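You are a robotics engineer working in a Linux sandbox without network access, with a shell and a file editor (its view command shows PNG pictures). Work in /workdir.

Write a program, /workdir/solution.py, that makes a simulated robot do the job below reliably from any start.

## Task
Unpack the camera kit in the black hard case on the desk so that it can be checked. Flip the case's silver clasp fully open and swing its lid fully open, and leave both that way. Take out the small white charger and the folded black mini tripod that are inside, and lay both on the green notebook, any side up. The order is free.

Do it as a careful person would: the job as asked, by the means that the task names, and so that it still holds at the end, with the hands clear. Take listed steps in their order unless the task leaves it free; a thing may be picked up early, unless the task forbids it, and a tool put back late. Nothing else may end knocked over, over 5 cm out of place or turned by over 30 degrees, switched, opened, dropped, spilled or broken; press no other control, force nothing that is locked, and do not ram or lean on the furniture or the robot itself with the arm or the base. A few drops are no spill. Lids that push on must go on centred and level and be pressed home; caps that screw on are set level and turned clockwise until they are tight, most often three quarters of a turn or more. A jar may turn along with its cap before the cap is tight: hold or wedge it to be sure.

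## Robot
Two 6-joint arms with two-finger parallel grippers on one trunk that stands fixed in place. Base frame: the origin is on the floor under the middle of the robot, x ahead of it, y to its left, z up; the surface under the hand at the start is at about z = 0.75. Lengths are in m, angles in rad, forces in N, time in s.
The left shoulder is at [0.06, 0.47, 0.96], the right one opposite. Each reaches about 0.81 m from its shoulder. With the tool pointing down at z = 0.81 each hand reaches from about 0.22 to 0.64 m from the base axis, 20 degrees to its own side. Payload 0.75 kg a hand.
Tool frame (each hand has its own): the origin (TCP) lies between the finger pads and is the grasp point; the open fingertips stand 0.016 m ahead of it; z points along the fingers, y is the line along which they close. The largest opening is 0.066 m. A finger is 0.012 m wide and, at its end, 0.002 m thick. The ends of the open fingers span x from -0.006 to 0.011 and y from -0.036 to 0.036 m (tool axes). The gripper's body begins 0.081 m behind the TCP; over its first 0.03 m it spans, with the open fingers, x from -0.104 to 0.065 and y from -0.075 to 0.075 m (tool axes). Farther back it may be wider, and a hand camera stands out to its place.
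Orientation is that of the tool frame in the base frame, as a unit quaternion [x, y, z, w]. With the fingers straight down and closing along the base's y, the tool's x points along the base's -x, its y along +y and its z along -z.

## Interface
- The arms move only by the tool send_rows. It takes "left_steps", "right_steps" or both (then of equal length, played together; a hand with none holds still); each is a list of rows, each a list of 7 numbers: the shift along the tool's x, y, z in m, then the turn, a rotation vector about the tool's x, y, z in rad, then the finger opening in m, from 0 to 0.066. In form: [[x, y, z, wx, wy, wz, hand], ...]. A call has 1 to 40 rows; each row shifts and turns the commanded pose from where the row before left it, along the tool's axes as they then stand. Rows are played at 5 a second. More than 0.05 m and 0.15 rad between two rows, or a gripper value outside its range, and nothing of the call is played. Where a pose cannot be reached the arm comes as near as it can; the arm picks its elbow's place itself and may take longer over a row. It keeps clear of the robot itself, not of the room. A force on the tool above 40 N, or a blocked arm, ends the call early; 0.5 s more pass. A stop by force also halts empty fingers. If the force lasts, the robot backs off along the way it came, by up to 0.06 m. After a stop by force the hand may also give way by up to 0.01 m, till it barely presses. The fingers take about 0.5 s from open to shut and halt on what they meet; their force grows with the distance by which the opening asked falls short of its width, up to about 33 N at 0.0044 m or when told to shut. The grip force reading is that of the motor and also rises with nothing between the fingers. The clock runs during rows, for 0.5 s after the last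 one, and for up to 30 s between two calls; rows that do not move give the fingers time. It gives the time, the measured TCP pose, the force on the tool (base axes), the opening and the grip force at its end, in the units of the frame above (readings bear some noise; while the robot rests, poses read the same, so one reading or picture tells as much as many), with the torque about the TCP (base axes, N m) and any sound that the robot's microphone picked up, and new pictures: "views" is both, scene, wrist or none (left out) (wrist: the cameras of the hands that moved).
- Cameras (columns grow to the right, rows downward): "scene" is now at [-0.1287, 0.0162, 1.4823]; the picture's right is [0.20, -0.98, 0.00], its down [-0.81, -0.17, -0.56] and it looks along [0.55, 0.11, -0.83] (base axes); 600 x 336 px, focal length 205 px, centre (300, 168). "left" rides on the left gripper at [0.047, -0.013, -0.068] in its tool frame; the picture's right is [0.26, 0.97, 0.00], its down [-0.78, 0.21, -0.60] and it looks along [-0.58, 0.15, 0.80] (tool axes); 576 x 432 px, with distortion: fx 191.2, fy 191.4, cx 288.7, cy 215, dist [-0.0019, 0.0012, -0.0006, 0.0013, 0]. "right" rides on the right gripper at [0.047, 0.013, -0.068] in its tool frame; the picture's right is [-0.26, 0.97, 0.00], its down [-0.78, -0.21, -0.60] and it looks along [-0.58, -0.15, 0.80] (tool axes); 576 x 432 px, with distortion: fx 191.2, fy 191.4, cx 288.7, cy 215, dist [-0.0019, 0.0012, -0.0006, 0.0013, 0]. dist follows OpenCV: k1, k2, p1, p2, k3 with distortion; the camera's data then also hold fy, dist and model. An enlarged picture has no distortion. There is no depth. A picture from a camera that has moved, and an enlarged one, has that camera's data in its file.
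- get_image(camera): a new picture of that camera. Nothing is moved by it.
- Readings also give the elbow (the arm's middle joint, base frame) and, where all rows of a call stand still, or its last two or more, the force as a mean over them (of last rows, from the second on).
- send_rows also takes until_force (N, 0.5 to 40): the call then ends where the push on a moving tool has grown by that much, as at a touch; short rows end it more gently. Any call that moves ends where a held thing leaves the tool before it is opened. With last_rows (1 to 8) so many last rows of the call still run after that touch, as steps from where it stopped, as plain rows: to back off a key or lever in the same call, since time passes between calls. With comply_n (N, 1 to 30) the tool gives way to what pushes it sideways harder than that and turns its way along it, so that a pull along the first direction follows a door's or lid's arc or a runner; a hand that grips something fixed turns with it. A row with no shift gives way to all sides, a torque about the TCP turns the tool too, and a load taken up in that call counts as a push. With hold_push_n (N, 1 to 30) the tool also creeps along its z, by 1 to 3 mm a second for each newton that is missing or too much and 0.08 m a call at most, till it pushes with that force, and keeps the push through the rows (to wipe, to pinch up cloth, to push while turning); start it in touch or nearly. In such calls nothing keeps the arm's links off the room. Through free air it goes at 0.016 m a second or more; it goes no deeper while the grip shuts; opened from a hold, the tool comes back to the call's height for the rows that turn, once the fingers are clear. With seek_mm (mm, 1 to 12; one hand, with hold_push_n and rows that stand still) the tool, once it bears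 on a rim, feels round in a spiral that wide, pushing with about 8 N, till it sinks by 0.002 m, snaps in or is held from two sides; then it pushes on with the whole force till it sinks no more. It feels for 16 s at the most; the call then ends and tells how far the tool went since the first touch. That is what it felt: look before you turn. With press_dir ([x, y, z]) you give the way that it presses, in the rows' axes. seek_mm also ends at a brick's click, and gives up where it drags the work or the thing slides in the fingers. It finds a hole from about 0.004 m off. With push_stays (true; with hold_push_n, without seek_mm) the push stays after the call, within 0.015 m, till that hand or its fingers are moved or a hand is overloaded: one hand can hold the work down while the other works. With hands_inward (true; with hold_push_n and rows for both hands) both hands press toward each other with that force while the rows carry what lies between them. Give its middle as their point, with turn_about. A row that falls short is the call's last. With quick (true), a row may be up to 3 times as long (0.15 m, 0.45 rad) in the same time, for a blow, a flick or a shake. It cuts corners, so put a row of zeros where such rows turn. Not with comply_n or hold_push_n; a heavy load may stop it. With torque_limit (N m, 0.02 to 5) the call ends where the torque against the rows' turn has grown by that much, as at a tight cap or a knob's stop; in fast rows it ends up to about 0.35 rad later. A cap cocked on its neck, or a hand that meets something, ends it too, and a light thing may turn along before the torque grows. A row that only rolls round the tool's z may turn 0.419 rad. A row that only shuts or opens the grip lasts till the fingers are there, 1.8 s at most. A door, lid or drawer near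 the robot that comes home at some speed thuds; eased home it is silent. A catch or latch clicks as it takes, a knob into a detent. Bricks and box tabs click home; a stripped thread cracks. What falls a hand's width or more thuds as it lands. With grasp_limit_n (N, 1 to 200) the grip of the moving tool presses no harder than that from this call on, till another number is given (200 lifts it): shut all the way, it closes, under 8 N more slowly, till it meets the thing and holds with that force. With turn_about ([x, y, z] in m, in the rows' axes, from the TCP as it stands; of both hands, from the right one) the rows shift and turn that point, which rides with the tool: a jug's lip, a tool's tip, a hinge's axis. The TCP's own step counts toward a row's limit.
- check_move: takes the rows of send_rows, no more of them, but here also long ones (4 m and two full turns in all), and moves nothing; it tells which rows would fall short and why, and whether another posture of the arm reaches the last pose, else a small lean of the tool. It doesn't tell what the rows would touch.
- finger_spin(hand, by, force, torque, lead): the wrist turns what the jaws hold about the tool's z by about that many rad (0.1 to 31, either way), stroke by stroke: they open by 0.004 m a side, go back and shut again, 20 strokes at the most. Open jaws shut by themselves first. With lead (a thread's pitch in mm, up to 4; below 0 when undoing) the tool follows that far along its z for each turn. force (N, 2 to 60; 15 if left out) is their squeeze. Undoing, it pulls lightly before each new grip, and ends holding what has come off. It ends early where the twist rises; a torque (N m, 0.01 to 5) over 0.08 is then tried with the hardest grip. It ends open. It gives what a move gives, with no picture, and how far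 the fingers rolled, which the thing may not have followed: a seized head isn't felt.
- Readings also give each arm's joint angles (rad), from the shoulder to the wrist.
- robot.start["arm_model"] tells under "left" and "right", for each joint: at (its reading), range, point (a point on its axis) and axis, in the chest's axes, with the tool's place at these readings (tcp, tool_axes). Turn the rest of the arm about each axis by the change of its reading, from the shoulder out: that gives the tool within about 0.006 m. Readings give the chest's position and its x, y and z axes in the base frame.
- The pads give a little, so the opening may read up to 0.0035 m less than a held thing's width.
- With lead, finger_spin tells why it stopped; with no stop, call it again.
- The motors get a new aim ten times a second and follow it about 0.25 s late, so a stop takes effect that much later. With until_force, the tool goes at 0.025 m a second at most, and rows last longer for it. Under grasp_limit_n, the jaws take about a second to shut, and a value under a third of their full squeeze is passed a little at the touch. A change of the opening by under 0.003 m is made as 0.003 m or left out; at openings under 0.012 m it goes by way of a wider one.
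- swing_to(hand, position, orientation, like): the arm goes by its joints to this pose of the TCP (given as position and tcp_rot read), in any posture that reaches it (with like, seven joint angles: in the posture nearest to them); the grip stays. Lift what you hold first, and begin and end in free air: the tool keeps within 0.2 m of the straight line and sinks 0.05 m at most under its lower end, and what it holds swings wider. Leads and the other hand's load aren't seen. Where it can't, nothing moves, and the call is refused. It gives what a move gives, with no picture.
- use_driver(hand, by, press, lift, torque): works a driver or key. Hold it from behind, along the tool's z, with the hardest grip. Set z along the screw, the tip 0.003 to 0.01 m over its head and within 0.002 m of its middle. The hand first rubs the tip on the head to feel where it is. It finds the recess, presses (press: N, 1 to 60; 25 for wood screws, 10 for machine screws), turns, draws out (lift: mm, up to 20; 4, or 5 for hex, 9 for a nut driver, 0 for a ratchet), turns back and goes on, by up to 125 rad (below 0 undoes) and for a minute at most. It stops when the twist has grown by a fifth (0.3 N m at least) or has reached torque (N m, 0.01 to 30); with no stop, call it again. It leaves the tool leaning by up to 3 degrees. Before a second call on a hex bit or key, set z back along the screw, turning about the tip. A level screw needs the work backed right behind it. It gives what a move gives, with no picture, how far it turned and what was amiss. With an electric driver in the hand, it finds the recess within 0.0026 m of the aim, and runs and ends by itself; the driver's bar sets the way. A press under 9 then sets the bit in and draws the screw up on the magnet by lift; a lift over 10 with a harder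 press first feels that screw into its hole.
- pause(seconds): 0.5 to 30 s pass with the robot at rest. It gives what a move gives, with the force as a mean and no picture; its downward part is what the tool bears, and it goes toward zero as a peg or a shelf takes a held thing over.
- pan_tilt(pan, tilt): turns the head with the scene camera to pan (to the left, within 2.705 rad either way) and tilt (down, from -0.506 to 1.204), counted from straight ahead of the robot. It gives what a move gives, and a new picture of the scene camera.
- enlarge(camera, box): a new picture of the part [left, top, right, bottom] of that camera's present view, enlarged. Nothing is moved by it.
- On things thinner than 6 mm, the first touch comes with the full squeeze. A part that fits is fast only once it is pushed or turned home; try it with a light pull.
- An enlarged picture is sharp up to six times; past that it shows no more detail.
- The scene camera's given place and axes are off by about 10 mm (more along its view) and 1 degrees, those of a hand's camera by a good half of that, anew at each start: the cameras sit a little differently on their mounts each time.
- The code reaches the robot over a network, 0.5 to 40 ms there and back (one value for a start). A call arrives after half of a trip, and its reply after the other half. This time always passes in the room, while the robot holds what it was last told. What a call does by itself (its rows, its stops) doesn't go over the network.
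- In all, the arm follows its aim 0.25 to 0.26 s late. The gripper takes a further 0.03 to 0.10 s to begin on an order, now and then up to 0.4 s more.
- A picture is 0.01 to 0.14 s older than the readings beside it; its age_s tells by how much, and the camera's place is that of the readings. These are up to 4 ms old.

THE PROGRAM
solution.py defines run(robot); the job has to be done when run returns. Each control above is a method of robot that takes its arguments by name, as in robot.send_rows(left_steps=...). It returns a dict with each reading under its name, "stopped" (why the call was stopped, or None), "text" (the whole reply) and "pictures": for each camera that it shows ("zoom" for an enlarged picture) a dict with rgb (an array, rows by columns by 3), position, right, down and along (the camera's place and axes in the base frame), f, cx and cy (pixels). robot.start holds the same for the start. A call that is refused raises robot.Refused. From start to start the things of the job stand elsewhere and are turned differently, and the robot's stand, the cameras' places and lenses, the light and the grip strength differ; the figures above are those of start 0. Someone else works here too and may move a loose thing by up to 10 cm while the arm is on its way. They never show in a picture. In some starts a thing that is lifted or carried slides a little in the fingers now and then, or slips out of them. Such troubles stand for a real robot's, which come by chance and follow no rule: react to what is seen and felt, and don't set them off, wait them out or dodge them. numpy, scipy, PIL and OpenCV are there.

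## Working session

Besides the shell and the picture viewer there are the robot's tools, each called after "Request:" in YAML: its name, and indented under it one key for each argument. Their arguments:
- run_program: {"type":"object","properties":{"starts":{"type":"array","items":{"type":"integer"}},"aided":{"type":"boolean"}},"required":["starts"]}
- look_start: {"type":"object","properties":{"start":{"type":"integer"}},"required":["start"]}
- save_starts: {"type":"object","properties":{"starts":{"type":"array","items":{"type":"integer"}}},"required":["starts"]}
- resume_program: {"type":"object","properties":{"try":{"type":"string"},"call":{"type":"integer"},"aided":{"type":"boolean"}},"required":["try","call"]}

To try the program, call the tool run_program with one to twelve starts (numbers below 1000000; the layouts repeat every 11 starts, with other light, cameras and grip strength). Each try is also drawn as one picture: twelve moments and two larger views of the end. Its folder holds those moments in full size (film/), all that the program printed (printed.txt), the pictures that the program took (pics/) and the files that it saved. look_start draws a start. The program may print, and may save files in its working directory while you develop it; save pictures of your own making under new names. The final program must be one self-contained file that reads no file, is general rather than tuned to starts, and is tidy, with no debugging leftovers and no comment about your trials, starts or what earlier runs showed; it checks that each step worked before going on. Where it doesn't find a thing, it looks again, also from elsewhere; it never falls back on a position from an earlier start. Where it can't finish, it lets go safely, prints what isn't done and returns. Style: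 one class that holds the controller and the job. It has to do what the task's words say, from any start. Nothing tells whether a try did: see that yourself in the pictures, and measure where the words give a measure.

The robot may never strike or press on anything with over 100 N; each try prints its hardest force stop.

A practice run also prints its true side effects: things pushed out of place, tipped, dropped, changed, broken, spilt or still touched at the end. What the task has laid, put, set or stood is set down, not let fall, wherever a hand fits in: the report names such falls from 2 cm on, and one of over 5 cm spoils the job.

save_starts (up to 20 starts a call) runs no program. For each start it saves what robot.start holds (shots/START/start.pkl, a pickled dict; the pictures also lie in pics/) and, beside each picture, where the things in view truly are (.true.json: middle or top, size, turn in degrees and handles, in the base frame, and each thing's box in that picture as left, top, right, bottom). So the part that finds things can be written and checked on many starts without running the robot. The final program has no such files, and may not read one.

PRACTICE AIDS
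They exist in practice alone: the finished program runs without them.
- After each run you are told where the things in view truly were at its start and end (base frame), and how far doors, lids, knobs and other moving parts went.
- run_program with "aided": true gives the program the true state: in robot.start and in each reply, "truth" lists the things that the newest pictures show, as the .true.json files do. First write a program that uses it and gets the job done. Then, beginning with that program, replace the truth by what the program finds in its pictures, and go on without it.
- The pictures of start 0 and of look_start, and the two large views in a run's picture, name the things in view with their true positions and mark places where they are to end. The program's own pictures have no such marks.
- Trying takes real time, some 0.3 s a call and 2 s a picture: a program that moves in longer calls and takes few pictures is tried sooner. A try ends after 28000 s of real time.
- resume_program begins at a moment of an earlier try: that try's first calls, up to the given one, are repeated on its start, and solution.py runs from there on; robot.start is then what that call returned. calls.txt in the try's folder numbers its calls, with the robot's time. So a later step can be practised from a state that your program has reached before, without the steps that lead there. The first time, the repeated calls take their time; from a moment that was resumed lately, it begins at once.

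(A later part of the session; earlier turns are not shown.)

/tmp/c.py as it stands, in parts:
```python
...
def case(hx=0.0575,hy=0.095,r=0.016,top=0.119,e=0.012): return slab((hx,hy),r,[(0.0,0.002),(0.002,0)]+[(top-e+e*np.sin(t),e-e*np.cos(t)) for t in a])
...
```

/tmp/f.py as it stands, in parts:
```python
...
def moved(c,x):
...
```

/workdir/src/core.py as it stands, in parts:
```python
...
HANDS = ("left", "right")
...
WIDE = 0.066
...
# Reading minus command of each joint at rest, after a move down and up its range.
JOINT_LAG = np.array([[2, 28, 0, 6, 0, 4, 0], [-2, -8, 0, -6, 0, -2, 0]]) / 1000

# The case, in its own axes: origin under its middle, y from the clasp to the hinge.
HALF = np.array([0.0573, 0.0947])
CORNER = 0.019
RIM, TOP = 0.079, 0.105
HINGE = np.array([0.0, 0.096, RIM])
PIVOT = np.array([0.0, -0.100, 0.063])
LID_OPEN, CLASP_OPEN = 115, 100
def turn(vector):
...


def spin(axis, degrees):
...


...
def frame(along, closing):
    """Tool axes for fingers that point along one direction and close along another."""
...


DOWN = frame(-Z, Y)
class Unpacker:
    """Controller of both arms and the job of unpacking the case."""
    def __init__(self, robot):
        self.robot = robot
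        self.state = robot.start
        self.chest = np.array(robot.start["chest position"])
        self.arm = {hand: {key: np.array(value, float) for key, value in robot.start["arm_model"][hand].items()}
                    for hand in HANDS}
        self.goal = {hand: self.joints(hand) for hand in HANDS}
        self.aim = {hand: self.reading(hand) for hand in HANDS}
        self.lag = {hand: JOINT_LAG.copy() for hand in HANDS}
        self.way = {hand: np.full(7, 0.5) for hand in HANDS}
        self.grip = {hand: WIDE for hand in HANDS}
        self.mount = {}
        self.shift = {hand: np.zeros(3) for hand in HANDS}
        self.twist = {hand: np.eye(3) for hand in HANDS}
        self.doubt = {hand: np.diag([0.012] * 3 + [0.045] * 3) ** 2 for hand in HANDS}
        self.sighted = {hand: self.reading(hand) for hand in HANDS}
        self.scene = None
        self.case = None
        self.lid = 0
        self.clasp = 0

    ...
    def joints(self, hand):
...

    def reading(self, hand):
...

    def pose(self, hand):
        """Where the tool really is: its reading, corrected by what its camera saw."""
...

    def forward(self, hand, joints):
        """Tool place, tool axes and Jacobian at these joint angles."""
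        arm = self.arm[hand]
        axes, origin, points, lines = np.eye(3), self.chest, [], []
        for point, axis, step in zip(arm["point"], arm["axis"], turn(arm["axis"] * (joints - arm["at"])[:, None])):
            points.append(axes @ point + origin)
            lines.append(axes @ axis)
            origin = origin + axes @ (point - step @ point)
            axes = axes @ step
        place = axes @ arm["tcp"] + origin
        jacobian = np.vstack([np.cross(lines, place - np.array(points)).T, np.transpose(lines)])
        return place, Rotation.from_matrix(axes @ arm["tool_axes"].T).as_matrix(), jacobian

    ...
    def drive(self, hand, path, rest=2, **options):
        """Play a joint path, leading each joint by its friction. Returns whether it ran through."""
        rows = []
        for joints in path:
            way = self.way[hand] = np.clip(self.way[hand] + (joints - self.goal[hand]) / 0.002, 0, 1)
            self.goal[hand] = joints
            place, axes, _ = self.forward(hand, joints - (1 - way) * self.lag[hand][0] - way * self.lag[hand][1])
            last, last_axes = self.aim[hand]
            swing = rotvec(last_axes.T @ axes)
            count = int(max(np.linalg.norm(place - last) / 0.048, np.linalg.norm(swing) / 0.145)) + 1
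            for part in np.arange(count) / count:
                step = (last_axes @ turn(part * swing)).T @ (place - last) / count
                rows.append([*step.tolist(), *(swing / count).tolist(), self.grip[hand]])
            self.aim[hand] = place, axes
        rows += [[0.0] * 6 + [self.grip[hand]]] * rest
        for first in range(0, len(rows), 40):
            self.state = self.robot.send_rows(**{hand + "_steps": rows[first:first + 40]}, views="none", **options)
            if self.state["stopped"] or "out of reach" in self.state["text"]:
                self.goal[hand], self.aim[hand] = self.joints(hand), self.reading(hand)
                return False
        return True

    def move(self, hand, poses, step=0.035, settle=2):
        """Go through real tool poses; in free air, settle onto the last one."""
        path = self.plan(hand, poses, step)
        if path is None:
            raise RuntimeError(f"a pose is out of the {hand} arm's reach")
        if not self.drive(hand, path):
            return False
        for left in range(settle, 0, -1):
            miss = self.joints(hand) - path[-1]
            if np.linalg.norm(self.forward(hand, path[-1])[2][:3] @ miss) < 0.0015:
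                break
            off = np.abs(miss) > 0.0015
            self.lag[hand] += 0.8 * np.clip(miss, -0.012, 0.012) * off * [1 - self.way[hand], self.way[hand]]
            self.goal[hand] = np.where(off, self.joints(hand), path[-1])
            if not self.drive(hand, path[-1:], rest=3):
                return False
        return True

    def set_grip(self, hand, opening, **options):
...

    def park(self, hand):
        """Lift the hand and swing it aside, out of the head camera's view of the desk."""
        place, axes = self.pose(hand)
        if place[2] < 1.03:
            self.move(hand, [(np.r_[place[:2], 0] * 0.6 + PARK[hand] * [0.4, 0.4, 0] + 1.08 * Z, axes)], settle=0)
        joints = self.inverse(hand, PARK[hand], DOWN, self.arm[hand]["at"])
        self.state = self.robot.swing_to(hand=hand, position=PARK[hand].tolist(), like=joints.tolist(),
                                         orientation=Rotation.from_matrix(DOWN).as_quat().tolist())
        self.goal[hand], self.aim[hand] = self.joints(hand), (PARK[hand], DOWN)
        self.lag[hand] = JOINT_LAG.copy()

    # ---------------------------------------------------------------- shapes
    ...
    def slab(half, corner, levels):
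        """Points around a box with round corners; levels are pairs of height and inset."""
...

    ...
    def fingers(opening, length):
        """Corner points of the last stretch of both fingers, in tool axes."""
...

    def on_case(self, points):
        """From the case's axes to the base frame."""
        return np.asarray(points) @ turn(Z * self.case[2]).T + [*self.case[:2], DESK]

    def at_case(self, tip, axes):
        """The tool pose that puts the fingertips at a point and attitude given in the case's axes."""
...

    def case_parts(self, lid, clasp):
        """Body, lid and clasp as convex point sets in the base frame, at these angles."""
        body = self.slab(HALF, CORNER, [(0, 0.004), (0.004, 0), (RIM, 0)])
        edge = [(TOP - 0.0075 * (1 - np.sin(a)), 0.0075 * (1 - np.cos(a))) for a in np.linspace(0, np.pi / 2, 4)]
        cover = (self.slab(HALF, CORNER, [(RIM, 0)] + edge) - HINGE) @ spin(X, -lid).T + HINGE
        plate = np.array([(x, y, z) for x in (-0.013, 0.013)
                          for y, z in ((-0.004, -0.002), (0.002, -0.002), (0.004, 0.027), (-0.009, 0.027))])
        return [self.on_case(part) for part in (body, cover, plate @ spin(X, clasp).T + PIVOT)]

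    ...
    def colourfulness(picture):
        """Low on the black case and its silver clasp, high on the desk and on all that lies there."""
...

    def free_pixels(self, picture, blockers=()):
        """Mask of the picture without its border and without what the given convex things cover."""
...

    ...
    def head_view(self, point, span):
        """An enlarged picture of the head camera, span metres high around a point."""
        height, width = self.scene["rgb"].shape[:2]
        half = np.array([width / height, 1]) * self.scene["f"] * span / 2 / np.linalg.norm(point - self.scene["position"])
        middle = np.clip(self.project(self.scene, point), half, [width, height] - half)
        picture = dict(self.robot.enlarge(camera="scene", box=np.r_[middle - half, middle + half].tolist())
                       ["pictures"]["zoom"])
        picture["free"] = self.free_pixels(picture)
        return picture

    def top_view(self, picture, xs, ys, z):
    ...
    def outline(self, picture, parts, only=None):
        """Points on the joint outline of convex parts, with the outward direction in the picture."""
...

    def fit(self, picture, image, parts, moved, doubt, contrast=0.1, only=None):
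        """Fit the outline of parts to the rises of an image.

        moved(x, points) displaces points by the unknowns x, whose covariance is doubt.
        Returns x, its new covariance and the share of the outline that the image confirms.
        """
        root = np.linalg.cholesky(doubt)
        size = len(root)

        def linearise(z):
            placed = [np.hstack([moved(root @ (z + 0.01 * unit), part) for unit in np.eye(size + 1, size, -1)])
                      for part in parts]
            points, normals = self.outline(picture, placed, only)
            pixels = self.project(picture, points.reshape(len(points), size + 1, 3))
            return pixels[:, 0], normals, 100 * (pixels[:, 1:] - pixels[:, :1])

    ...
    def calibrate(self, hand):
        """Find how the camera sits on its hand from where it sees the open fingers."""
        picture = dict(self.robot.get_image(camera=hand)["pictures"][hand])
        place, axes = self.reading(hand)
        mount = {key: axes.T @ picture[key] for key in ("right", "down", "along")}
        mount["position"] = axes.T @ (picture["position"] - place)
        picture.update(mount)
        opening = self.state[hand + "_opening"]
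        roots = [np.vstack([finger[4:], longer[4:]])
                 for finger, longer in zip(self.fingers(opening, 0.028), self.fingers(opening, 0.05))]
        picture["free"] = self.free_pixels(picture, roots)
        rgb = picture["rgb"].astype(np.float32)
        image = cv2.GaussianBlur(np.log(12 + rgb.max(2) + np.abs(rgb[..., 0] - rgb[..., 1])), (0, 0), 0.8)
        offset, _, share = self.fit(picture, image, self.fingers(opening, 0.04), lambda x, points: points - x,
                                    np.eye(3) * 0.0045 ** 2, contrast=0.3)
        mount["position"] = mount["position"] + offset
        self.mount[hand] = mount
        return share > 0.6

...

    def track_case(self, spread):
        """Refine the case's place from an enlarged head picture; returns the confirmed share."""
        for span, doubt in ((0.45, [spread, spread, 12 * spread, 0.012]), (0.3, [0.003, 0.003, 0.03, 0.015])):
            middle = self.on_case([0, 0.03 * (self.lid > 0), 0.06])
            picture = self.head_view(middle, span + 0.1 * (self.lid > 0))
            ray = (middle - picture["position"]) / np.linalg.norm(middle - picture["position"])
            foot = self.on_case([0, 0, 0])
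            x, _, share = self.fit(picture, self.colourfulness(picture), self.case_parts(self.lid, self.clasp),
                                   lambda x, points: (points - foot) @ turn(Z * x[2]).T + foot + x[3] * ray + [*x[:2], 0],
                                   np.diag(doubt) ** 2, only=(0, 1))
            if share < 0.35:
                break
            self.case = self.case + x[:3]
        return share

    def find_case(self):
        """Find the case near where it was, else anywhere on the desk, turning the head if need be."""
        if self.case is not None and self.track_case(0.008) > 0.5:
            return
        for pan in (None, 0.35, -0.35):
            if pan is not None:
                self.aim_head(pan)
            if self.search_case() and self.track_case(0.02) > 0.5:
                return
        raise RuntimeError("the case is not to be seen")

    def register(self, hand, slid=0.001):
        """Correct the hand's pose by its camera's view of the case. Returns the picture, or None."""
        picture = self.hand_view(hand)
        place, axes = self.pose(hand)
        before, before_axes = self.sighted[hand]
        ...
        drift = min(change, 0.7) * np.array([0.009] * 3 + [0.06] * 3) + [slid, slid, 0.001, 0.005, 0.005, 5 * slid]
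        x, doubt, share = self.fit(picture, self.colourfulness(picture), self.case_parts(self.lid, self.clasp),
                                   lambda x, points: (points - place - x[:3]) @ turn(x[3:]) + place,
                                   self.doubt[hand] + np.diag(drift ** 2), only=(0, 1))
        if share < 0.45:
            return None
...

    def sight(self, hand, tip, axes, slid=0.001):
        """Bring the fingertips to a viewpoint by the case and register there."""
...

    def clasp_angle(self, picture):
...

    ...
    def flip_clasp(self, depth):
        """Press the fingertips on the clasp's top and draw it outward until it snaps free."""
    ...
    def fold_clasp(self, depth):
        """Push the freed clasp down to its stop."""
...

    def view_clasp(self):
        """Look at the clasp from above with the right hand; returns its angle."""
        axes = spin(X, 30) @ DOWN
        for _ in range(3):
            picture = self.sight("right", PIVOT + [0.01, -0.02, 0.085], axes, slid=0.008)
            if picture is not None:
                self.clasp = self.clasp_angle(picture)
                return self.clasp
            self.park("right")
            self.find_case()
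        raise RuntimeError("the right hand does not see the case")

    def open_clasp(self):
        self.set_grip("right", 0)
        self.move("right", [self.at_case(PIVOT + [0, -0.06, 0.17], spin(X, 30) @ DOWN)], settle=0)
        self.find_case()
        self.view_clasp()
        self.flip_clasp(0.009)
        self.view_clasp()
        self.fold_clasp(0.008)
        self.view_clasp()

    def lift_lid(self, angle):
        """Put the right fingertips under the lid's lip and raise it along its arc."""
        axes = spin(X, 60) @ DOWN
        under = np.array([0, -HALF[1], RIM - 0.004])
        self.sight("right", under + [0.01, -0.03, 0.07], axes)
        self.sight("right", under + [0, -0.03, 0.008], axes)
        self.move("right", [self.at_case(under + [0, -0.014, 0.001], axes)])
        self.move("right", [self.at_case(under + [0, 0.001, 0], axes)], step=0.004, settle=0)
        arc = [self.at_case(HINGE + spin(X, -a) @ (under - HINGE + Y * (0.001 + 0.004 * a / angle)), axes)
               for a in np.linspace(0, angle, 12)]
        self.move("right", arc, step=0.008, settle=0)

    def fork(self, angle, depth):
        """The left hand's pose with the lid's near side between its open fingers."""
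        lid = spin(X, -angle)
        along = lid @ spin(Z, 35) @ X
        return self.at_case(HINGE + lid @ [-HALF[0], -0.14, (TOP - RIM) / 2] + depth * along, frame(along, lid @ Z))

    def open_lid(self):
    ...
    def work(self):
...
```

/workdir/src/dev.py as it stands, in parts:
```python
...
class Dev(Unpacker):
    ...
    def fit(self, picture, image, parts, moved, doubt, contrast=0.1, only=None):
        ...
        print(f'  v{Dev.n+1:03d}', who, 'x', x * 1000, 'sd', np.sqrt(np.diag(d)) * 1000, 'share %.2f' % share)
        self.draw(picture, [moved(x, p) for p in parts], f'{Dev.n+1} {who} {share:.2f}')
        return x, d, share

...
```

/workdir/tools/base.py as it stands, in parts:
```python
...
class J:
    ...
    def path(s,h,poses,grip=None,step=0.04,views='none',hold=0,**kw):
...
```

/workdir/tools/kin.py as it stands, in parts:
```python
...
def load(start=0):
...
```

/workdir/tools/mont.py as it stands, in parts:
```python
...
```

```bash
cd /workdir; cat solution.py | tail -80; ls runs/011_start1 runs/012_start1 runs/011_start1/film; cat runs/011_start1/printed.txt | head -120
```

```text
            self.find_case()
        raise RuntimeError("the right hand does not see the case")

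    def open_clasp(self):
        self.set_grip("right", 0)
        self.move("right", [self.at_case(PIVOT + [0, -0.06, 0.17], spin(X, 30) @ DOWN)], settle=0)
        self.find_case()
        self.view_clasp()
        self.flip_clasp(0.009)
        self.view_clasp()
        self.fold_clasp(0.008)
        self.view_clasp()

    def lift_lid(self, angle):
        """Put the right fingertips under the lid's lip and raise it along its arc."""
        axes = spin(X, 60) @ DOWN
        under = np.array([0, -HALF[1], RIM - 0.004])
        self.sight("right", under + [0.01, -0.03, 0.07], axes)
        self.sight("right", under + [0, -0.03, 0.008], axes)
        self.move("right", [self.at_case(under + [0, -0.014, 0.001], axes)])
        self.move("right", [self.at_case(under + [0, 0.001, 0], axes)], step=0.004, settle=0)
        arc = [self.at_case(HINGE + spin(X, -a) @ (under - HINGE + Y * (0.001 + 0.004 * a / angle)), axes)
               for a in np.linspace(0, angle, 12)]
        self.move("right", arc, step=0.008, settle=0)

    def fork(self, angle, depth):
        """The left hand's pose with the lid's near side between its open fingers."""
        lid = spin(X, -angle)
        along = lid @ spin(Z, 35) @ X
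        return self.at_case(HINGE + lid @ [-HALF[0], -0.14, (TOP - RIM) / 2] + depth * along, frame(along, lid @ Z))

    def open_lid(self):
        self.sight("left", [0.0, 0, 0.17], DOWN)
        place, axes = self.fork(32, -0.05)
        self.move("left", [(place + [0, 0.06, 0.13], axes)], settle=0)
        self.lift_lid(33)
        self.move("left", [self.fork(32, -0.05)])
        self.register("right")
        self.move("left", [self.fork(32, 0.035)], step=0.012, settle=0)
        self.move("left", [self.fork(a, 0.035) for a in (38, 44, 50)], step=0.01, settle=0)
        place, axes = self.pose("right")
        self.move("right", [(place + [0, -0.08, 0], axes)], settle=0)
        self.park("right")
        self.move("left", [self.fork(a, 0.035) for a in range(54, 125, 5)], step=0.008, settle=0)
        self.move("left", [self.fork(116, 0.035), self.fork(116, -0.05)], step=0.012, settle=0)
        self.lid = LID_OPEN

    def work(self):
        for hand in HANDS:
            self.park(hand)
            self.calibrate(hand)
        self.aim_head(0.0)
        self.find_case()
        self.open_clasp()
        self.open_lid()


def run(robot):
    Unpacker(robot).work()

np.set_printoptions(suppress=True, linewidth=200, precision=1)
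class D(Unpacker):
    def drive(self,hand,path,rest=2,**o):
        ok=super().drive(hand,path,rest,**o)
        qc=self.inverse(hand,*self.aim[hand],self.joints(hand))
        print(hand,'way',self.way[hand],'q-qc',(self.joints(hand)-qc)*1000,'q-goal',(self.joints(hand)-self.goal[hand])*1000,'err',(self.reading(hand)[0]-self.forward(hand,self.goal[hand])[0])*1000)
        return ok
def run(robot):
    u=D(robot)
    for h in HANDS:
        s=1 if h=='left' else -1
        u.park(h); print('park',u.reading(h)[0]*1000); u.drive(h,[]); 
        A=spin(X,-30*s)@DOWN
        for p in ([0.36,0.02*s,0.98],[0.36,0.0,0.9],[0.36,0.0,0.95],[0.36,0.03*s,0.95],[0.36,0,0.95],[0.36,0,0.94]):
            u.move(h,[(np.array(p),A)],settle=0)
        u.park(h); print('park',u.reading(h)[0]*1000); u.drive(h,[]);
        u.park(h); print('park',u.reading(h)[0]*1000); u.drive(h,[]);
        for p in ([0.36,0.02*s,0.98],[0.36,0.0,0.9],[0.36,0.0,0.95]):
            u.move(h,[(np.array(p),A)],settle=0)
        u.park(h)
runs/011_start1:
calls.txt
data.pkl
film
film.png
pics
printed.txt
solution.py
v001.jpg
v002.jpg
v003.jpg
v004.jpg
v005.jpg
v006.jpg
v007.jpg
v008.jpg
v009.jpg
v010.jpg
v011.jpg
v012.jpg
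v013.jpg

runs/011_start1/film:
00_0s.png
01_5s.png
02_11s.png
03_17s.png
04_22s.png
05_28s.png
06_41s.png
07_48s.png
08_54s.png
09_64s.png
10_78s.png
11_80s.png

runs/012_start1:
calls.txt
film
film.png
pics
printed.txt
solution.py
  v001 calibrate x [ 4.2 -1.5  0.8] sd [0.2 0.1 0.6] share 0.99
  v002 calibrate x [-0.2  2.5 -3.4] sd [0.2 0.1 0.5] share 1.00
  v003 track_case x [-14.   -3.7  -9.1   8.9] sd [0.4 0.5 8.7 2.8] share 0.85
  v004 track_case x [-0.  -0.2 -0.3  7.6] sd [0.3 0.3 5.3 1.8] share 0.75
   open_clasp right err [ -0.1  -0.5 -10.8] F [-10.7, -14.8, -3.2] q5 1.02  
  v005 track_case x [-0.1  0.2  4.8  7.8] sd [0.4 0.5 9.1 2.9] share 0.84
  v006 track_case x [ 0.1 -0.1 -6.   8.4] sd [0.3 0.3 5.2 1.7] share 0.75
   sight right err [ -1.9  -0.2 -11.5] F [2.2, 3.1, -5.2] q5 0.85  
  v007 register x [-16.5  -6.8  -7.4  33.9 -19.3  10.4] sd [ 0.7  1.5  2.  10.9  9.1  3.2] share 0.75
    right shift [-16.5  -6.8  -7.4] twist [ 1.9 -1.1  0.6]
   clasp [0, 0, 0, 0, 0, 82, 23, 18, 18, 14, 16, 13, 14, 13, 12, 10, 9, 8, 10, 10, 10]
## clasp seen 25 t 14.0 [('hard case clasp', 0.0, [0.36, 0.047, 0.826], None), ('hard case lid', -0.0, [0.36, 0.149, 0.849], None), ('hard case', None, [0.36, 0.146, 0.789], 0.0)]
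   flip_clasp right err [-0.6 -1.6 -5.2] F [12.3, 15.4, 0.1] q5 0.86  
   flip_clasp right err [ 0.8 -1.1  2. ] F [9.4, 11.8, 3.0] q5 0.78  
   flip_clasp right err [-2.1 -1.2 -9.9] F [-0.2, 0.5, -8.9] q5 0.85  
   sight right err [ 0.4 -0.9 -8.3] F [2.7, 4.0, -6.3] q5 0.97  
  v008 register x [ 0.4  2.   1.7 -9.9  7.8 10.3] sd [1.1 1.8 1.6 9.7 9.9 8.2] share 0.79
    right shift [-16.1  -4.7  -5.7] twist [ 1.4 -0.6  1.2]
   clasp [0, 0, 42, 9, 4, 9, 12, 29, 34, 34, 43, 49, 53, 57, 60, 62, 59, 54, 46, 37, 29]
## clasp seen 75 t 26.5 [('hard case clasp', 49.6, [0.361, 0.041, 0.819], None), ('hard case lid', -0.0, [0.361, 0.151, 0.849], None), ('hard case', None, [0.361, 0.149, 0.789], 0.0)]
   fold_clasp right err [ 0.3 -1.3 -1.4] F [-13.8, -16.7, 0.8] q5 0.82  
   fold_clasp right err [2.2 0.4 0. ] F [1.9, 3.2, 5.9] q5 0.70  
   fold_clasp right err [  2.2  -1.1 -10.9] F [-1.7, -1.5, -9.1] q5 0.81  
   sight right err [ 1.6 -0.3 -1.8] F [-2.1, -0.3, -8.9] q5 0.95  
  v009 register x [ 0.8 -1.8  0.8 -1.3  6.4  4.9] sd [1.  1.6 1.2 7.5 9.7 7.4] share 0.77
    right shift [-15.4  -6.5  -4.9] twist [ 1.3 -0.3  1.5]
   clasp [0, 0, 0, 30, 8, 14, 9, 12, 16, 14, 16, 20, 22, 28, 38, 42, 49, 51, 55, 56, 57]
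## clasp seen 100 t 37.7 [('hard case clasp', 93.2, [0.361, 0.04, 0.809], None), ('hard case lid', -0.0, [0.361, 0.151, 0.849], None), ('hard case', None, [0.361, 0.149, 0.789], 0.0)]
   sight left err [ 0.2 -0.5 -4.3] F [5.6, -5.5, -3.4] q5 1.25  
  v010 register x [-12.4  11.1  -2.   21.3  54.4 -19.4] sd [ 0.6  1.9  0.3 14.   4.5  2.9] share 0.95
    left shift [-12.4  11.1  -2. ] twist [ 1.2  3.1 -1.1]
   open_lid left err [-2.  -0.8 -3. ] F [1.6, -3.2, 4.3] q5 1.88  
   sight right err [-0.2 -0.1 -0.9] F [10.6, 9.7, -7.8] q5 0.61  
  v011 register x [ -0.1   5.5   0.5  -5.2   0.5 -15.4] sd [ 0.9  1.7  2.2 12.   9.1  4.3] share 0.74
    right shift [-15.5  -1.   -4.4] twist [ 1.  -0.3  0.6]
   sight right err [ 0.6 -0.   0.1] F [-10.5, -11.3, 4.8] q5 0.63  
  v012 register x [ -0.7   2.4   2.8 -12.2  -2.3  -4.4] sd [0.5 0.5 1.2 6.1 5.6 5.5] share 0.72
    right shift [-16.2   1.4  -1.6] twist [ 0.3 -0.4  0.3]
   lift_lid right err [1.  0.2 0.3] F [11.1, 11.2, -10.1] q5 0.62  
   lift_lid right err [ 1.7 -0.5 -0.4] F [-10.8, -12.7, 6.5] q5 0.60  
   lift_lid right err [ 1.4  0.4 -3.3] F [-0.9, -1.2, -9.1] q5 0.57  
## lifted t 63.5 [('hard case clasp', 93.3, [0.362, 0.052, 0.809], None), ('hard case lid', 29.1, [0.362, 0.186, 0.893], None), ('folded mini tripod', None, [0.396, 0.11, 0.766], -90.0), ('hard case', None, [0.362, 0.161, 0.789], 0.0)]
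   open_lid left err [-1.   2.4 -3.7] F [-1.0, -15.0, -5.2] q5 1.78  
  v013 register x [-1.4 -1.   0.1 -6.2  5.5 -0.6] sd [ 1.1  1.7  2.1 10.1 11.1  4.9] share 0.32
    right shift [-16.2   1.4  -1.6] twist [ 0.3 -0.4  0.3]
   open_lid left err [-1.1  4.5 -4.7] F [1.8, -13.9, -7.0] q5 1.61  
   open_lid left err [-0.7  1.2 -3.5] F [1.8, -14.3, -5.8] q5 1.43  
   open_lid right err [2.6 3.4 4.8] F [12.2, 14.9, -4.5] q5 0.66  
   park right err [-2.4  0.1  5.8] F [12.2, 9.0, 1.0] q5 1.02  
Traceback (most recent call last):
  File "solution.py", line 619, in run
    Dev(robot).work()
    ~~~~~~~~~~~~~~~^^
  File "solution.py", line 602, in work
    super().work()
    ~~~~~~~~~~~~^^
  File "solution.py", line 536, in work
    self.open_lid()
    ~~~~~~~~~~~~~^^
  File "solution.py", line 525, in open_lid
    self.move("left", [self.fork(a, 0.035) for a in range(54, 125, 5)], step=0.008, settle=0)
    ~~~~~~~~~^^^^^^^^^^^^^^^^^^^^^^^^^^^^^^^^^^^^^^^^^^^^^^^^^^^^^^^^^^^^^^^^^^^^^^^^^^^^^^^^
  File "solution.py", line 590, in move
    ok = super().move(hand, poses, step, settle)
  File "solution.py", line 154, in move
    raise RuntimeError(f"a pose is out of the {hand} arm's reach")
RuntimeError: a pose is out of the left arm's reach
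```

```bash
cd /workdir; cat runs/012_start1/printed.txt | head -60; for d in runs/00[2-9]*; do echo $d; tail -3 $d/calls.txt | cut -c1-200; done
```

```text
park [ 272.3  418.3 1096.7]
left way [0.5 0.5 0.5 0.5 0.5 0.5 0.5] q-qc [ 2.1 18.1  0.  -1.6 -0.1  2.1 -1. ] q-goal [-3. -2.  0.  2.  0.  0. -4.] err [-0.5  1.  -0.4]
left way [1.  1.  0.5 0.  1.  0.  1. ] q-qc [-5.3  3.4  0.  16.7 -5.6  6.1 -7.9] q-goal [-3.3 11.4  0.  10.7 -5.6  2.1 -7.9] err [  0.2   4.  -11.2]
left way [1.  1.  0.5 1.  1.  0.  0. ] q-qc [-4.7 -0.3  0.  16.3  5.4 -6.2 -3.5] q-goal [ -2.7   7.5   0.   22.5   5.4 -10.3  -3.4] err [ -1.8   4.7 -11.3]
left way [1.  0.  0.5 0.  0.  1.  1. ] q-qc [ -3.6  36.8   0.   26.6   1.7 -11.2  -6. ] q-goal [-1.7  8.8  0.  20.6  1.7 -9.2 -6. ] err [ -1.5   3.4 -12. ]
left way [0.  0.  0.5 1.  1.  0.  0. ] q-qc [-0.  35.7  0.   5.8 -2.5  5.3 -1.6] q-goal [-2.   7.7  0.  11.8 -2.5  1.3 -1.6] err [-1.1  3.7 -9.3]
left way [1.  1.  0.5 0.  0.  1.  1. ] q-qc [-6.7  2.8  0.  18.6  3.7 -4.2 -4. ] q-goal [-4.7 10.8  0.  12.6  3.7 -2.2 -4. ] err [-0.2  3.4 -9.8]
left way [1.  1.  0.5 1.  1.  0.  0. ] q-qc [-3.7  5.1  0.   3.  -3.1 -0.2  3.3] q-goal [-1.7 13.   0.   9.1 -3.1 -4.3  3.3] err [ -0.2   2.2 -10.8]
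left way [0.  0.  0.5 1.  1.  1.  0. ] q-qc [ 0.8 27.9  0.   4.9 -0.8 -1.5 -1.8] q-goal [-1.2 -0.1  0.  10.9 -0.8  0.5 -1.8] err [-0.8  1.7 -4.2]
park [ 273.7  417.1 1096.2]
left way [0.  0.  0.5 1.  1.  1.  0. ] q-qc [ 2.1 20.1  0.  -1.7  1.9 -3.8  3. ] q-goal [-1.  0.  0.  0. -3.  1. -1.] err [-0.4  1.2 -0.2]
park [ 273.   418.7 1095.8]
left way [0.  0.  0.5 1.  1.  1.  0. ] q-qc [ 0.1 20.1  0.   0.3  1.9 -3.9  1. ] q-goal [-2.  0.  0.  0.  0.  0.  0.] err [-0.4  0.4  0.2]
left way [1.  1.  0.5 0.  1.  0.  1. ] q-qc [ -9.3   0.4   0.   18.7   1.4   8.1 -12.9] q-goal [ -7.3   8.4   0.   12.7   1.4   4.1 -12.9] err [ 0.4  4.1 -9.4]
left way [1.  1.  0.5 1.  1.  0.  0. ] q-qc [ 0.3  1.5  0.   4.5 -5.6  3.7  5.5] q-goal [ 2.3  9.5  0.  10.5 -5.6 -0.3  5.6] err [-2.6  3.1 -9.4]
left way [1.  0.  0.5 0.  0.  1.  1. ] q-qc [-1.6 40.8  0.  12.6  3.7 -3.2 -4. ] q-goal [ 0.3 12.8  0.   6.6  3.7 -1.2 -4. ] err [-1.9  0.9 -9.8]
left way [0.  0.  0.5 1.  1.  1.  0. ] q-qc [ 1.7 28.   0.   1.4 -5.6 -0.8 -1.3] q-goal [-0.3 -0.   0.   7.4 -5.6  1.1 -1.3] err [-0.7  2.1 -3.4]
park [ 272.  -418.4 1096.1]
right way [0.5 0.5 0.5 0.5 0.5 0.5 0.5] q-qc [ 2.1 21.1  0.  -1.8  1.9  5.3  3.8] q-goal [-1.  0.  0.  2.  0.  0.  0.] err [-0.2 -0.4 -0.6]
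right way [1.  1.  0.5 0.  1.  0.  1. ] q-qc [-7.2  1.2  0.  17.1 -0.6  9.  -5.1] q-goal [-5.2  9.2  0.  11.1 -0.6  5.  -5.1] err [-0.2 -4.  -9.4]
right way [1.  1.  0.5 1.  1.  0.  0. ] q-qc [ 0.4 10.3  0.  -9.2 -6.5  9.5  6.4] q-goal [ 2.4 18.3  0.  -3.1 -6.5  5.4  6.4] err [-1.2 -0.6 -9.3]
right way [1.  0.  0.5 0.  0.  1.  1. ] q-qc [ 0.4 54.6  0.  -1.  -6.2  2.6  4.9] q-goal [ 2.4 26.6  0.  -7.  -6.2  4.6  4.9] err [ -0.4   0.9 -12.6]
right way [0.  0.  0.5 1.  1.  0.  0. ] q-qc [ 4.1 48.5  0.  -9.9 -1.5  7.1  7.3] q-goal [ 2.1 20.5  0.  -3.9 -1.5  3.1  7.3] err [ -0.9   1.  -10. ]
right way [1.  1.  0.5 0.  0.  1.  1. ] q-qc [-1.6  0.8  0.  16.7  1.7 -4.4 -1.1] q-goal [ 0.5  8.6  0.  11.   1.8 -2.4 -1.1] err [-1.6 -1.6 -8.7]
right way [1.  1.  0.5 1.  1.  0.  0. ] q-qc [ 0.4 -0.2  0.   5.4 -3.  -2.5  5.2] q-goal [ 2.4  7.8  0.  11.4 -3.  -6.5  5.2] err [-1.7 -1.6 -8.3]
right way [0.  0.  0.5 1.  1.  1.  0. ] q-qc [-0.3 32.9  0.   0.9 -4.1 -6.2  0.5] q-goal [-2.3  4.9  0.   6.9 -4.1 -4.2  0.5] err [ 0.9 -1.1 -4.5]
park [ 274.2 -417.  1096. ]
right way [0.  0.  0.5 1.  1.  1.  0. ] q-qc [ 0.2 20.1  0.   0.   2.8 -6.6 -3.2] q-goal [-2.  0.  0.  2. -4.  2. -2.] err [-0.5 -1.3 -0.5]
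park [ 273.5 -418.5 1095.5]
right way [0.  0.  0.5 1.  1.  1.  0. ] q-qc [-1.8 18.1  0.   2.1  2.8 -6.7 -3.1] q-goal [0. 0. 0. 2. 0. 0. 0.] err [-0.3  0.4 -0.6]
right way [1.  1.  0.5 0.  1.  0.  1. ] q-qc [-2.2 10.2  0.   5.1 -5.6  6.   3.9] q-goal [-0.2 18.2  0.  -0.9 -5.6  2.   3.9] err [  0.3  -0.2 -10.4]
right way [1.  1.  0.5 1.  1.  0.  0. ] q-qc [ 2.4 -0.7  0.   6.9 -5.5  0.4  8.4] q-goal [ 4.4  7.3  0.  12.9 -5.5 -3.6  8.4] err [-3.8 -2.2 -9. ]
right way [1.  0.  0.5 0.  0.  1.  1. ] q-qc [ -1.6  40.6   0.   24.    1.8  -8.4 -11.1] q-goal [  0.4  12.6   0.   18.    1.8  -6.4 -11.1] err [ -2.7  -2.3 -12.3]
right way [0.  0.  0.5 1.  1.  1.  0. ] q-qc [  0.   23.8   0.   14.5  -1.  -12.   -3.5] q-goal [ -2.   -4.2   0.   20.5  -1.  -10.   -3.5] err [-0.9 -2.1 -5.3]
runs/002_start0
10 13.0 s send_rows
11 13.0 s enlarge
12 13.0 s check_move
runs/003_start6
107 110.8 s enlarge
108 110.8 s get_image
109 110.8 s enlarge
runs/004_start0
27 19.9 s enlarge
28 20.8 s send_rows
29 20.8 s enlarge
runs/005_start0
64 44.9 s enlarge
65 45.8 s send_rows
66 45.8 s enlarge
runs/006_start0
75 51.7 s enlarge
76 53.2 s send_rows
77 53.2 s enlarge
runs/007_start0
107 74.4 s enlarge
108 76.3 s send_rows
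109 76.3 s enlarge
runs/008_start0
141 107.9 s send_rows
142 108.6 s send_rows
143 108.7 s enlarge
runs/009_start6
24 22.8 s send_rows
25 22.8 s enlarge
26 22.8 s enlarge
```

```bash
cd /workdir; python tools/mont.py viz/m.png 3 1.0 runs/011_start1/v007.jpg runs/011_start1/v008.jpg runs/011_start1/v009.jpg runs/011_start1/v011.jpg runs/011_start1/v012.jpg runs/011_start1/v013.jpg
```

```text
(no output)
```

View /workdir/viz/m.png

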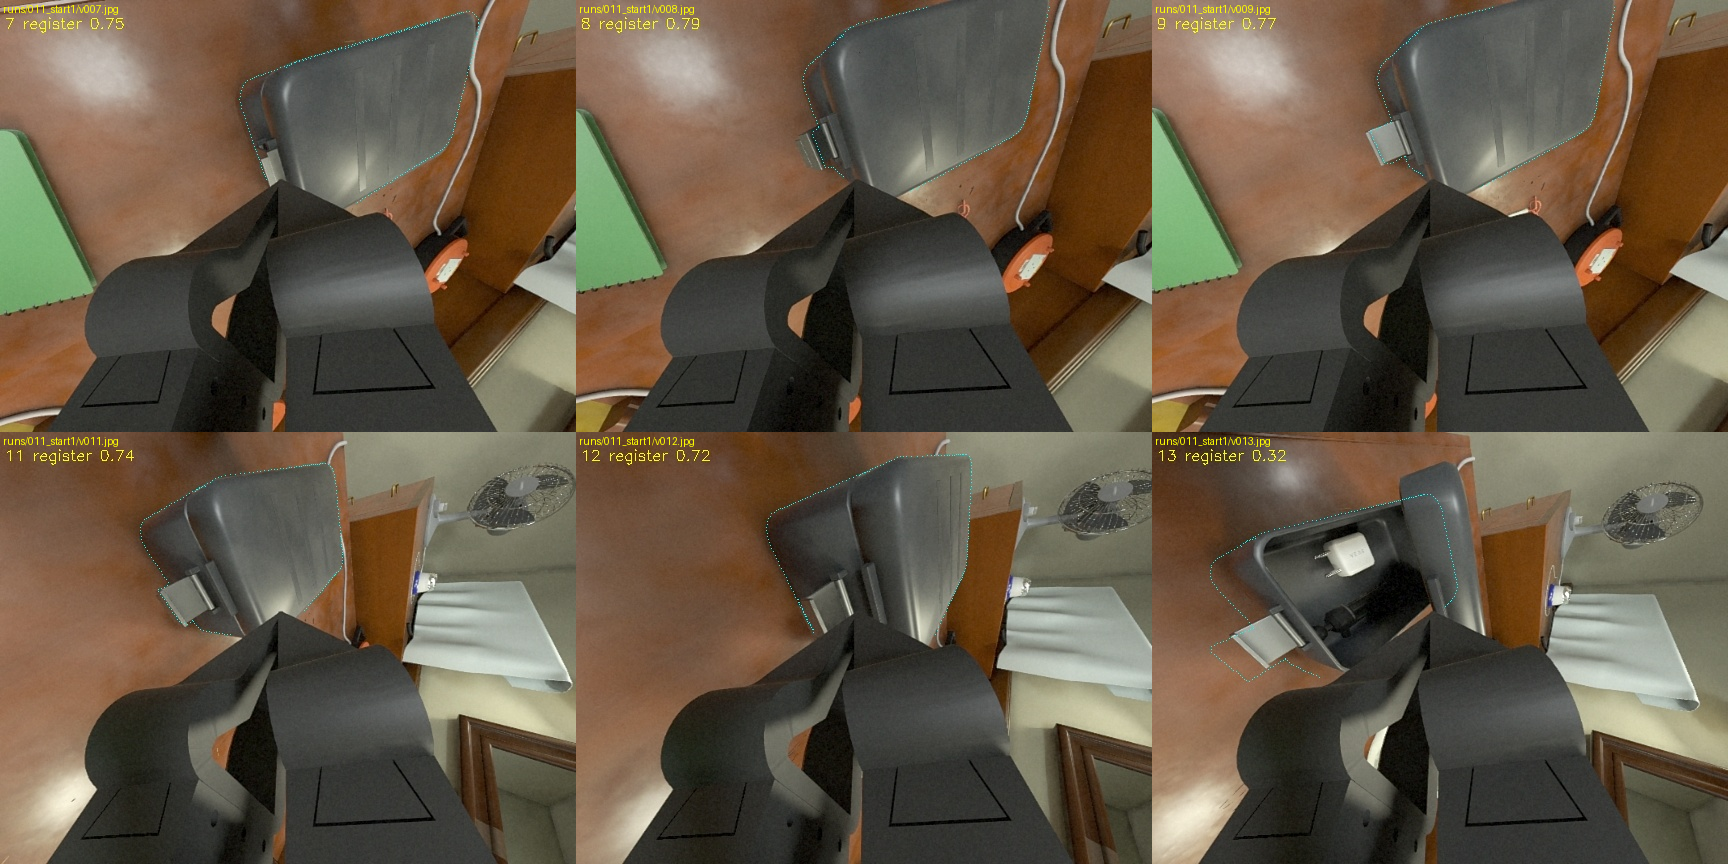

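```bash
cd /workdir; cp src/core.py tools/core1.py; python - <<'EOF'
import re
s=open('src/core.py').read()
def rep(a,b,cnt=1):
    global s
    assert s.count(a)>=1,a
    s=s.replace(a,b)
rep('''JOINT_LAG = np.array([[2, 28, 0, 6, 0, 4, 0], [-2, -8, 0, -6, 0, -2, 0]]) / 1000''',
'''JOINT_LAG = np.array([[2, 26, 0, 6, 0, 3, 0], [-2, -8, 0, -4, 0, -2, 0]]) / 1000
SAG = 0.008''')
rep('''HALF = np.array([0.0573, 0.0947])''','''HALF = np.array([0.0572, 0.0946])''')
rep('RIM, TOP = 0.079, 0.105','RIM, TOP = 0.079, 0.1055')
rep('''        self.lag = {hand: JOINT_LAG.copy() for hand in HANDS}
''','''        self.trim = {hand: np.zeros(3) for hand in HANDS}
''')
rep('''        self.shift = {hand: np.zeros(3) for hand in HANDS}
        self.twist = {hand: np.eye(3) for hand in HANDS}
        self.doubt = {hand: np.diag([0.012] * 3 + [0.045] * 3) ** 2 for hand in HANDS}
        self.sighted = {hand: self.reading(hand) for hand in HANDS}
''','''        self.shift, self.twist, self.doubt, self.sighted = {}, {}, {}, {}
        for hand in HANDS:
            self.forget(hand)
''')
rep('''    def forward(self, hand, joints):''','''    def forget(self, hand):
        """Drop the correction of a hand's pose."""
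        self.shift[hand], self.twist[hand] = np.zeros(3), np.eye(3)
        self.doubt[hand] = np.diag([0.012] * 3 + [0.045] * 3) ** 2
        self.sighted[hand] = self.reading(hand)

    def forward(self, hand, joints):''')
rep('''joints - (1 - way) * self.lag[hand][0] - way * self.lag[hand][1])
''','''joints - (1 - way) * JOINT_LAG[0] - way * JOINT_LAG[1])
            place = place + self.trim[hand]
''')
rep('''        for left in range(settle, 0, -1):
            miss = self.joints(hand) - path[-1]
            if np.linalg.norm(self.forward(hand, path[-1])[2][:3] @ miss) < 0.0015:
                break
            off = np.abs(miss) > 0.0015
            self.lag[hand] += 0.8 * np.clip(miss, -0.012, 0.012) * off * [1 - self.way[hand], self.way[hand]]
            self.goal[hand] = np.where(off, self.joints(hand), path[-1])
''','''        for _ in range(settle):
            miss = poses[-1][0] - self.pose(hand)[0]
            if np.linalg.norm(miss) < 0.002:
                break
            self.trim[hand] = np.clip(self.trim[hand] + 0.8 * miss, -0.025, 0.025)
            self.goal[hand] = np.where(np.abs(self.joints(hand) - path[-1]) > 0.004, self.joints(hand), path[-1])
''')
rep('''        self.lag[hand] = JOINT_LAG.copy()
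''','''        self.trim[hand] = SAG * Z
''')
rep('''    def case_parts(self, lid, clasp):
        """Body, lid and clasp as convex point sets in the base frame, at these angles."""
        body = self.slab(HALF, CORNER, [(0, 0.004), (0.004, 0), (RIM, 0)])
        edge = [(TOP - 0.0075 * (1 - np.sin(a)), 0.0075 * (1 - np.cos(a))) for a in np.linspace(0, np.pi / 2, 4)]
''','''    def case_parts(self, lid, clasp):
        """Body, lid and clasp as convex point sets in the base frame, at these angles."""
        arc = [(1 - np.sin(a), 1 - np.cos(a)) for a in np.linspace(0, np.pi / 2, 4)]
        body = self.slab(HALF, CORNER, [(0.025 * up, 0.0075 * inward) for up, inward in arc] + [(RIM, 0)])
        edge = [(TOP - 0.0065 * down, 0.0065 * inward) for down, inward in arc]
''')
rep('''    def fit(self, picture, image, parts, moved, doubt, contrast=0.1, only=None):
        """Fit the outline of parts to the rises of an image.

        moved(x, points) displaces points by the unknowns x, whose covariance is doubt.
''','''    def fit(self, picture, image, shape, doubt, contrast=0.1, only=None):
        """Fit the outline of a shape to the rises of an image.

        shape(x) gives convex parts for the unknowns x, whose covariance is doubt.
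''')
rep('''            placed = [np.hstack([moved(root @ (z + 0.01 * unit), part) for unit in np.eye(size + 1, size, -1)])
                      for part in parts]
            points, normals = self.outline(picture, placed, only)
''','''            shapes = [shape(root @ (z + 0.01 * unit)) for unit in np.eye(size + 1, size, -1)]
            points, normals = self.outline(picture, [np.hstack(part) for part in zip(*shapes)], only)
''')
rep('''        offset, _, share = self.fit(picture, image, self.fingers(opening, 0.04), lambda x, points: points - x,
''','''        offset, _, share = self.fit(picture, image, lambda x: [part - x for part in self.fingers(opening, 0.04)],
''')
a=s.index('    def track_case(self, spread):'); b=s.index('    def find_case(self):')
s=s[:a]+'''    def track_case(self, spread, swing=0.1):
        """Refine the case's place and its lid's angle from enlarged head pictures; returns the confirmed share."""
        for span, doubt in ((0.45, [spread, spread, 12 * spread, 0.012, swing]),
                            (0.3, [0.003, 0.003, 0.03, 0.015, swing / 4])):
            middle, foot = self.on_case([[0, 0.03 * (self.lid > 60), 0.06 + 0.06 * (self.lid > 0)], [0, 0, 0]])
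            picture = self.head_view(middle, span + 0.1 * (self.lid > 0))
            ray = (middle - picture["position"]) / np.linalg.norm(middle - picture["position"])

            def shape(x):
                return [(part - foot) @ turn(Z * x[2]).T + foot + x[3] * ray + [*x[:2], 0]
                        for part in self.case_parts(self.lid + x[4], self.clasp)]

            x, _, share = self.fit(picture, self.colourfulness(picture), shape, np.diag(doubt) ** 2, only=(0, 1))
            if share < 0.35:
                break
            self.case = self.case + x[:3]
            self.lid += x[4] * (swing > 1)
        return share

'''+s[b:]
rep('''        x, doubt, share = self.fit(picture, self.colourfulness(picture), self.case_parts(self.lid, self.clasp),
                                   lambda x, points: (points - place - x[:3]) @ turn(x[3:]) + place,
''','''        parts = self.case_parts(self.lid, self.clasp)
        x, doubt, share = self.fit(picture, self.colourfulness(picture),
                                   lambda x: [(part - place - x[:3]) @ turn(x[3:]) + place for part in parts],
''')
rep('''        picture["free"] = self.free_pixels(picture)
        return picture
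''','''        picture["free"] = self.free_pixels(picture, [part for hand in HANDS for part in self.gripper(hand)])
        return picture
''')
rep('''    def on_case(self, points):''','''    def gripper(self, hand):
        """Fingers and body of a hand as convex point sets in the base frame."""
        place, axes = self.pose(hand)
        body = np.array([(x, y, z) for x in (-0.08, 0.06) for y in (-0.07, 0.07) for z in (-0.075, -0.2)])
        return [part @ axes.T + place for part in self.fingers(self.state[hand + "_opening"], 0.08) + [body]]

    def on_case(self, points):''')
a=s.index('    def view_clasp(self):'); b=s.index('    def work(self):')
s=s[:a]+'''    def view_clasp(self):
        """Look at the clasp from above with the right hand; returns its angle."""
        axes = spin(X, 30) @ DOWN
        self.set_grip("right", WIDE)
        for _ in range(3):
            if self.sight("right", PIVOT + [-0.01, -0.04, 0.1], axes, slid=0.008) is not None:
                picture = self.sight("right", PIVOT + [0.015, -0.035, 0.075], axes)
                if picture is not None:
                    self.clasp = self.clasp_angle(picture)
                    return self.clasp
            self.park("right")
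            self.forget("right")
            self.find_case()
        raise RuntimeError("the right hand does not see the case")

    def open_clasp(self):
        self.move("right", [self.at_case(PIVOT + [0, -0.06, 0.17], spin(X, 30) @ DOWN)], settle=0)
        self.find_case()
        self.view_clasp()
        self.set_grip("right", 0)
        self.flip_clasp(0.009)
        self.view_clasp()
        self.set_grip("right", 0)
        self.fold_clasp(0.013)
        self.view_clasp()

    def lift_lid(self, angle):
        """Put the right hand's lower finger under the lid's lip and raise it along its arc."""
        axes = spin(X, 60) @ DOWN
        under = np.array([0, -HALF[1], RIM - 0.005])
        middle = axes @ Y * WIDE / 2
        self.sight("right", under + middle + [0.01, -0.04, 0.04], axes)
        self.sight("right", under + middle + [0, -0.035, 0.004], axes)
        self.move("right", [self.at_case(under + middle + [0, -0.016, 0.001], axes)])
        self.move("right", [self.at_case(under + middle + [0, 0.001, 0], axes)], step=0.004, settle=0)
        arc = [self.at_case(HINGE + middle + spin(X, -a) @ (under - HINGE + Y * 0.001), axes)
               for a in np.linspace(0, angle, 12)]
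        self.move("right", arc, step=0.008, settle=0)

    def fork(self, angle, back=0.0):
        """The left hand's pose with the lid's near side between its open fingers, or drawn back from it."""
        lid = spin(X, -angle)
        along = lid @ spin(Z, np.interp(angle, [45, 110], [25, 70])) @ X
        tip = HINGE + lid @ [0.028 - HALF[0], -0.135, (TOP - RIM) / 2]
        return self.at_case(tip - back * along, frame(along, lid @ Z))

    def open_lid(self):
        self.sight("left", [0.0, 0, 0.2], DOWN)
        self.sight("left", [-0.03, 0, 0.16], DOWN)
        self.park("left")
        self.lift_lid(33)
        self.lid = 25
        self.track_case(0.008, swing=15)
        start = self.lid
        place, axes = self.fork(start, 0.085)
        self.move("left", [(place + [0, 0.06, 0.13], axes), (place, axes)])
        self.move("left", [self.fork(start)], step=0.012, settle=0)
        self.move("left", [self.fork(a) for a in np.linspace(start, 52, 5)], step=0.01, settle=0)
        place, axes = self.pose("right")
        self.move("right", [(place + [0, -0.08, 0], axes)], settle=0)
        self.park("right")
        self.move("left", [self.fork(a) for a in np.linspace(52, 122, 15)], step=0.008, settle=0)
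        self.move("left", [self.fork(116), self.fork(116, 0.1)], step=0.012, settle=0)
        self.lid = LID_OPEN

'''+s[b:]
open('src/core.py','w').write(s)

d=open('src/dev.py').read()
d=d.replace('''    def fit(self, picture, image, parts, moved, doubt, contrast=0.1, only=None):
        x, d, share = super().fit(picture, image, parts, moved, doubt, contrast, only)''','''    def fit(self, picture, image, shape, doubt, contrast=0.1, only=None):
        x, d, share = super().fit(picture, image, shape, doubt, contrast, only)''')
d=d.replace("[moved(x, p) for p in parts]","shape(x)")
d=d.replace("""            self.find_case()
            print('case', self.case * 1000)
""","""            self.track_case(0.01, swing=10)
            print('case', self.case * 1000, self.lid)
            self.keep.append(('zoom', self.head_view(self.on_case([0, 0, 0.03]), 0.25), self.case.copy()))
""")
open('src/dev.py','w').write(d)
EOF
cat src/core.py src/dev.py > solution.py; python -c "
import pickle,solution as S
class Rb: start=pickle.load(open('shots/1/start.pkl','rb'))
u=S.Unpacker(Rb); print('ok')"
```

```text
ok
```

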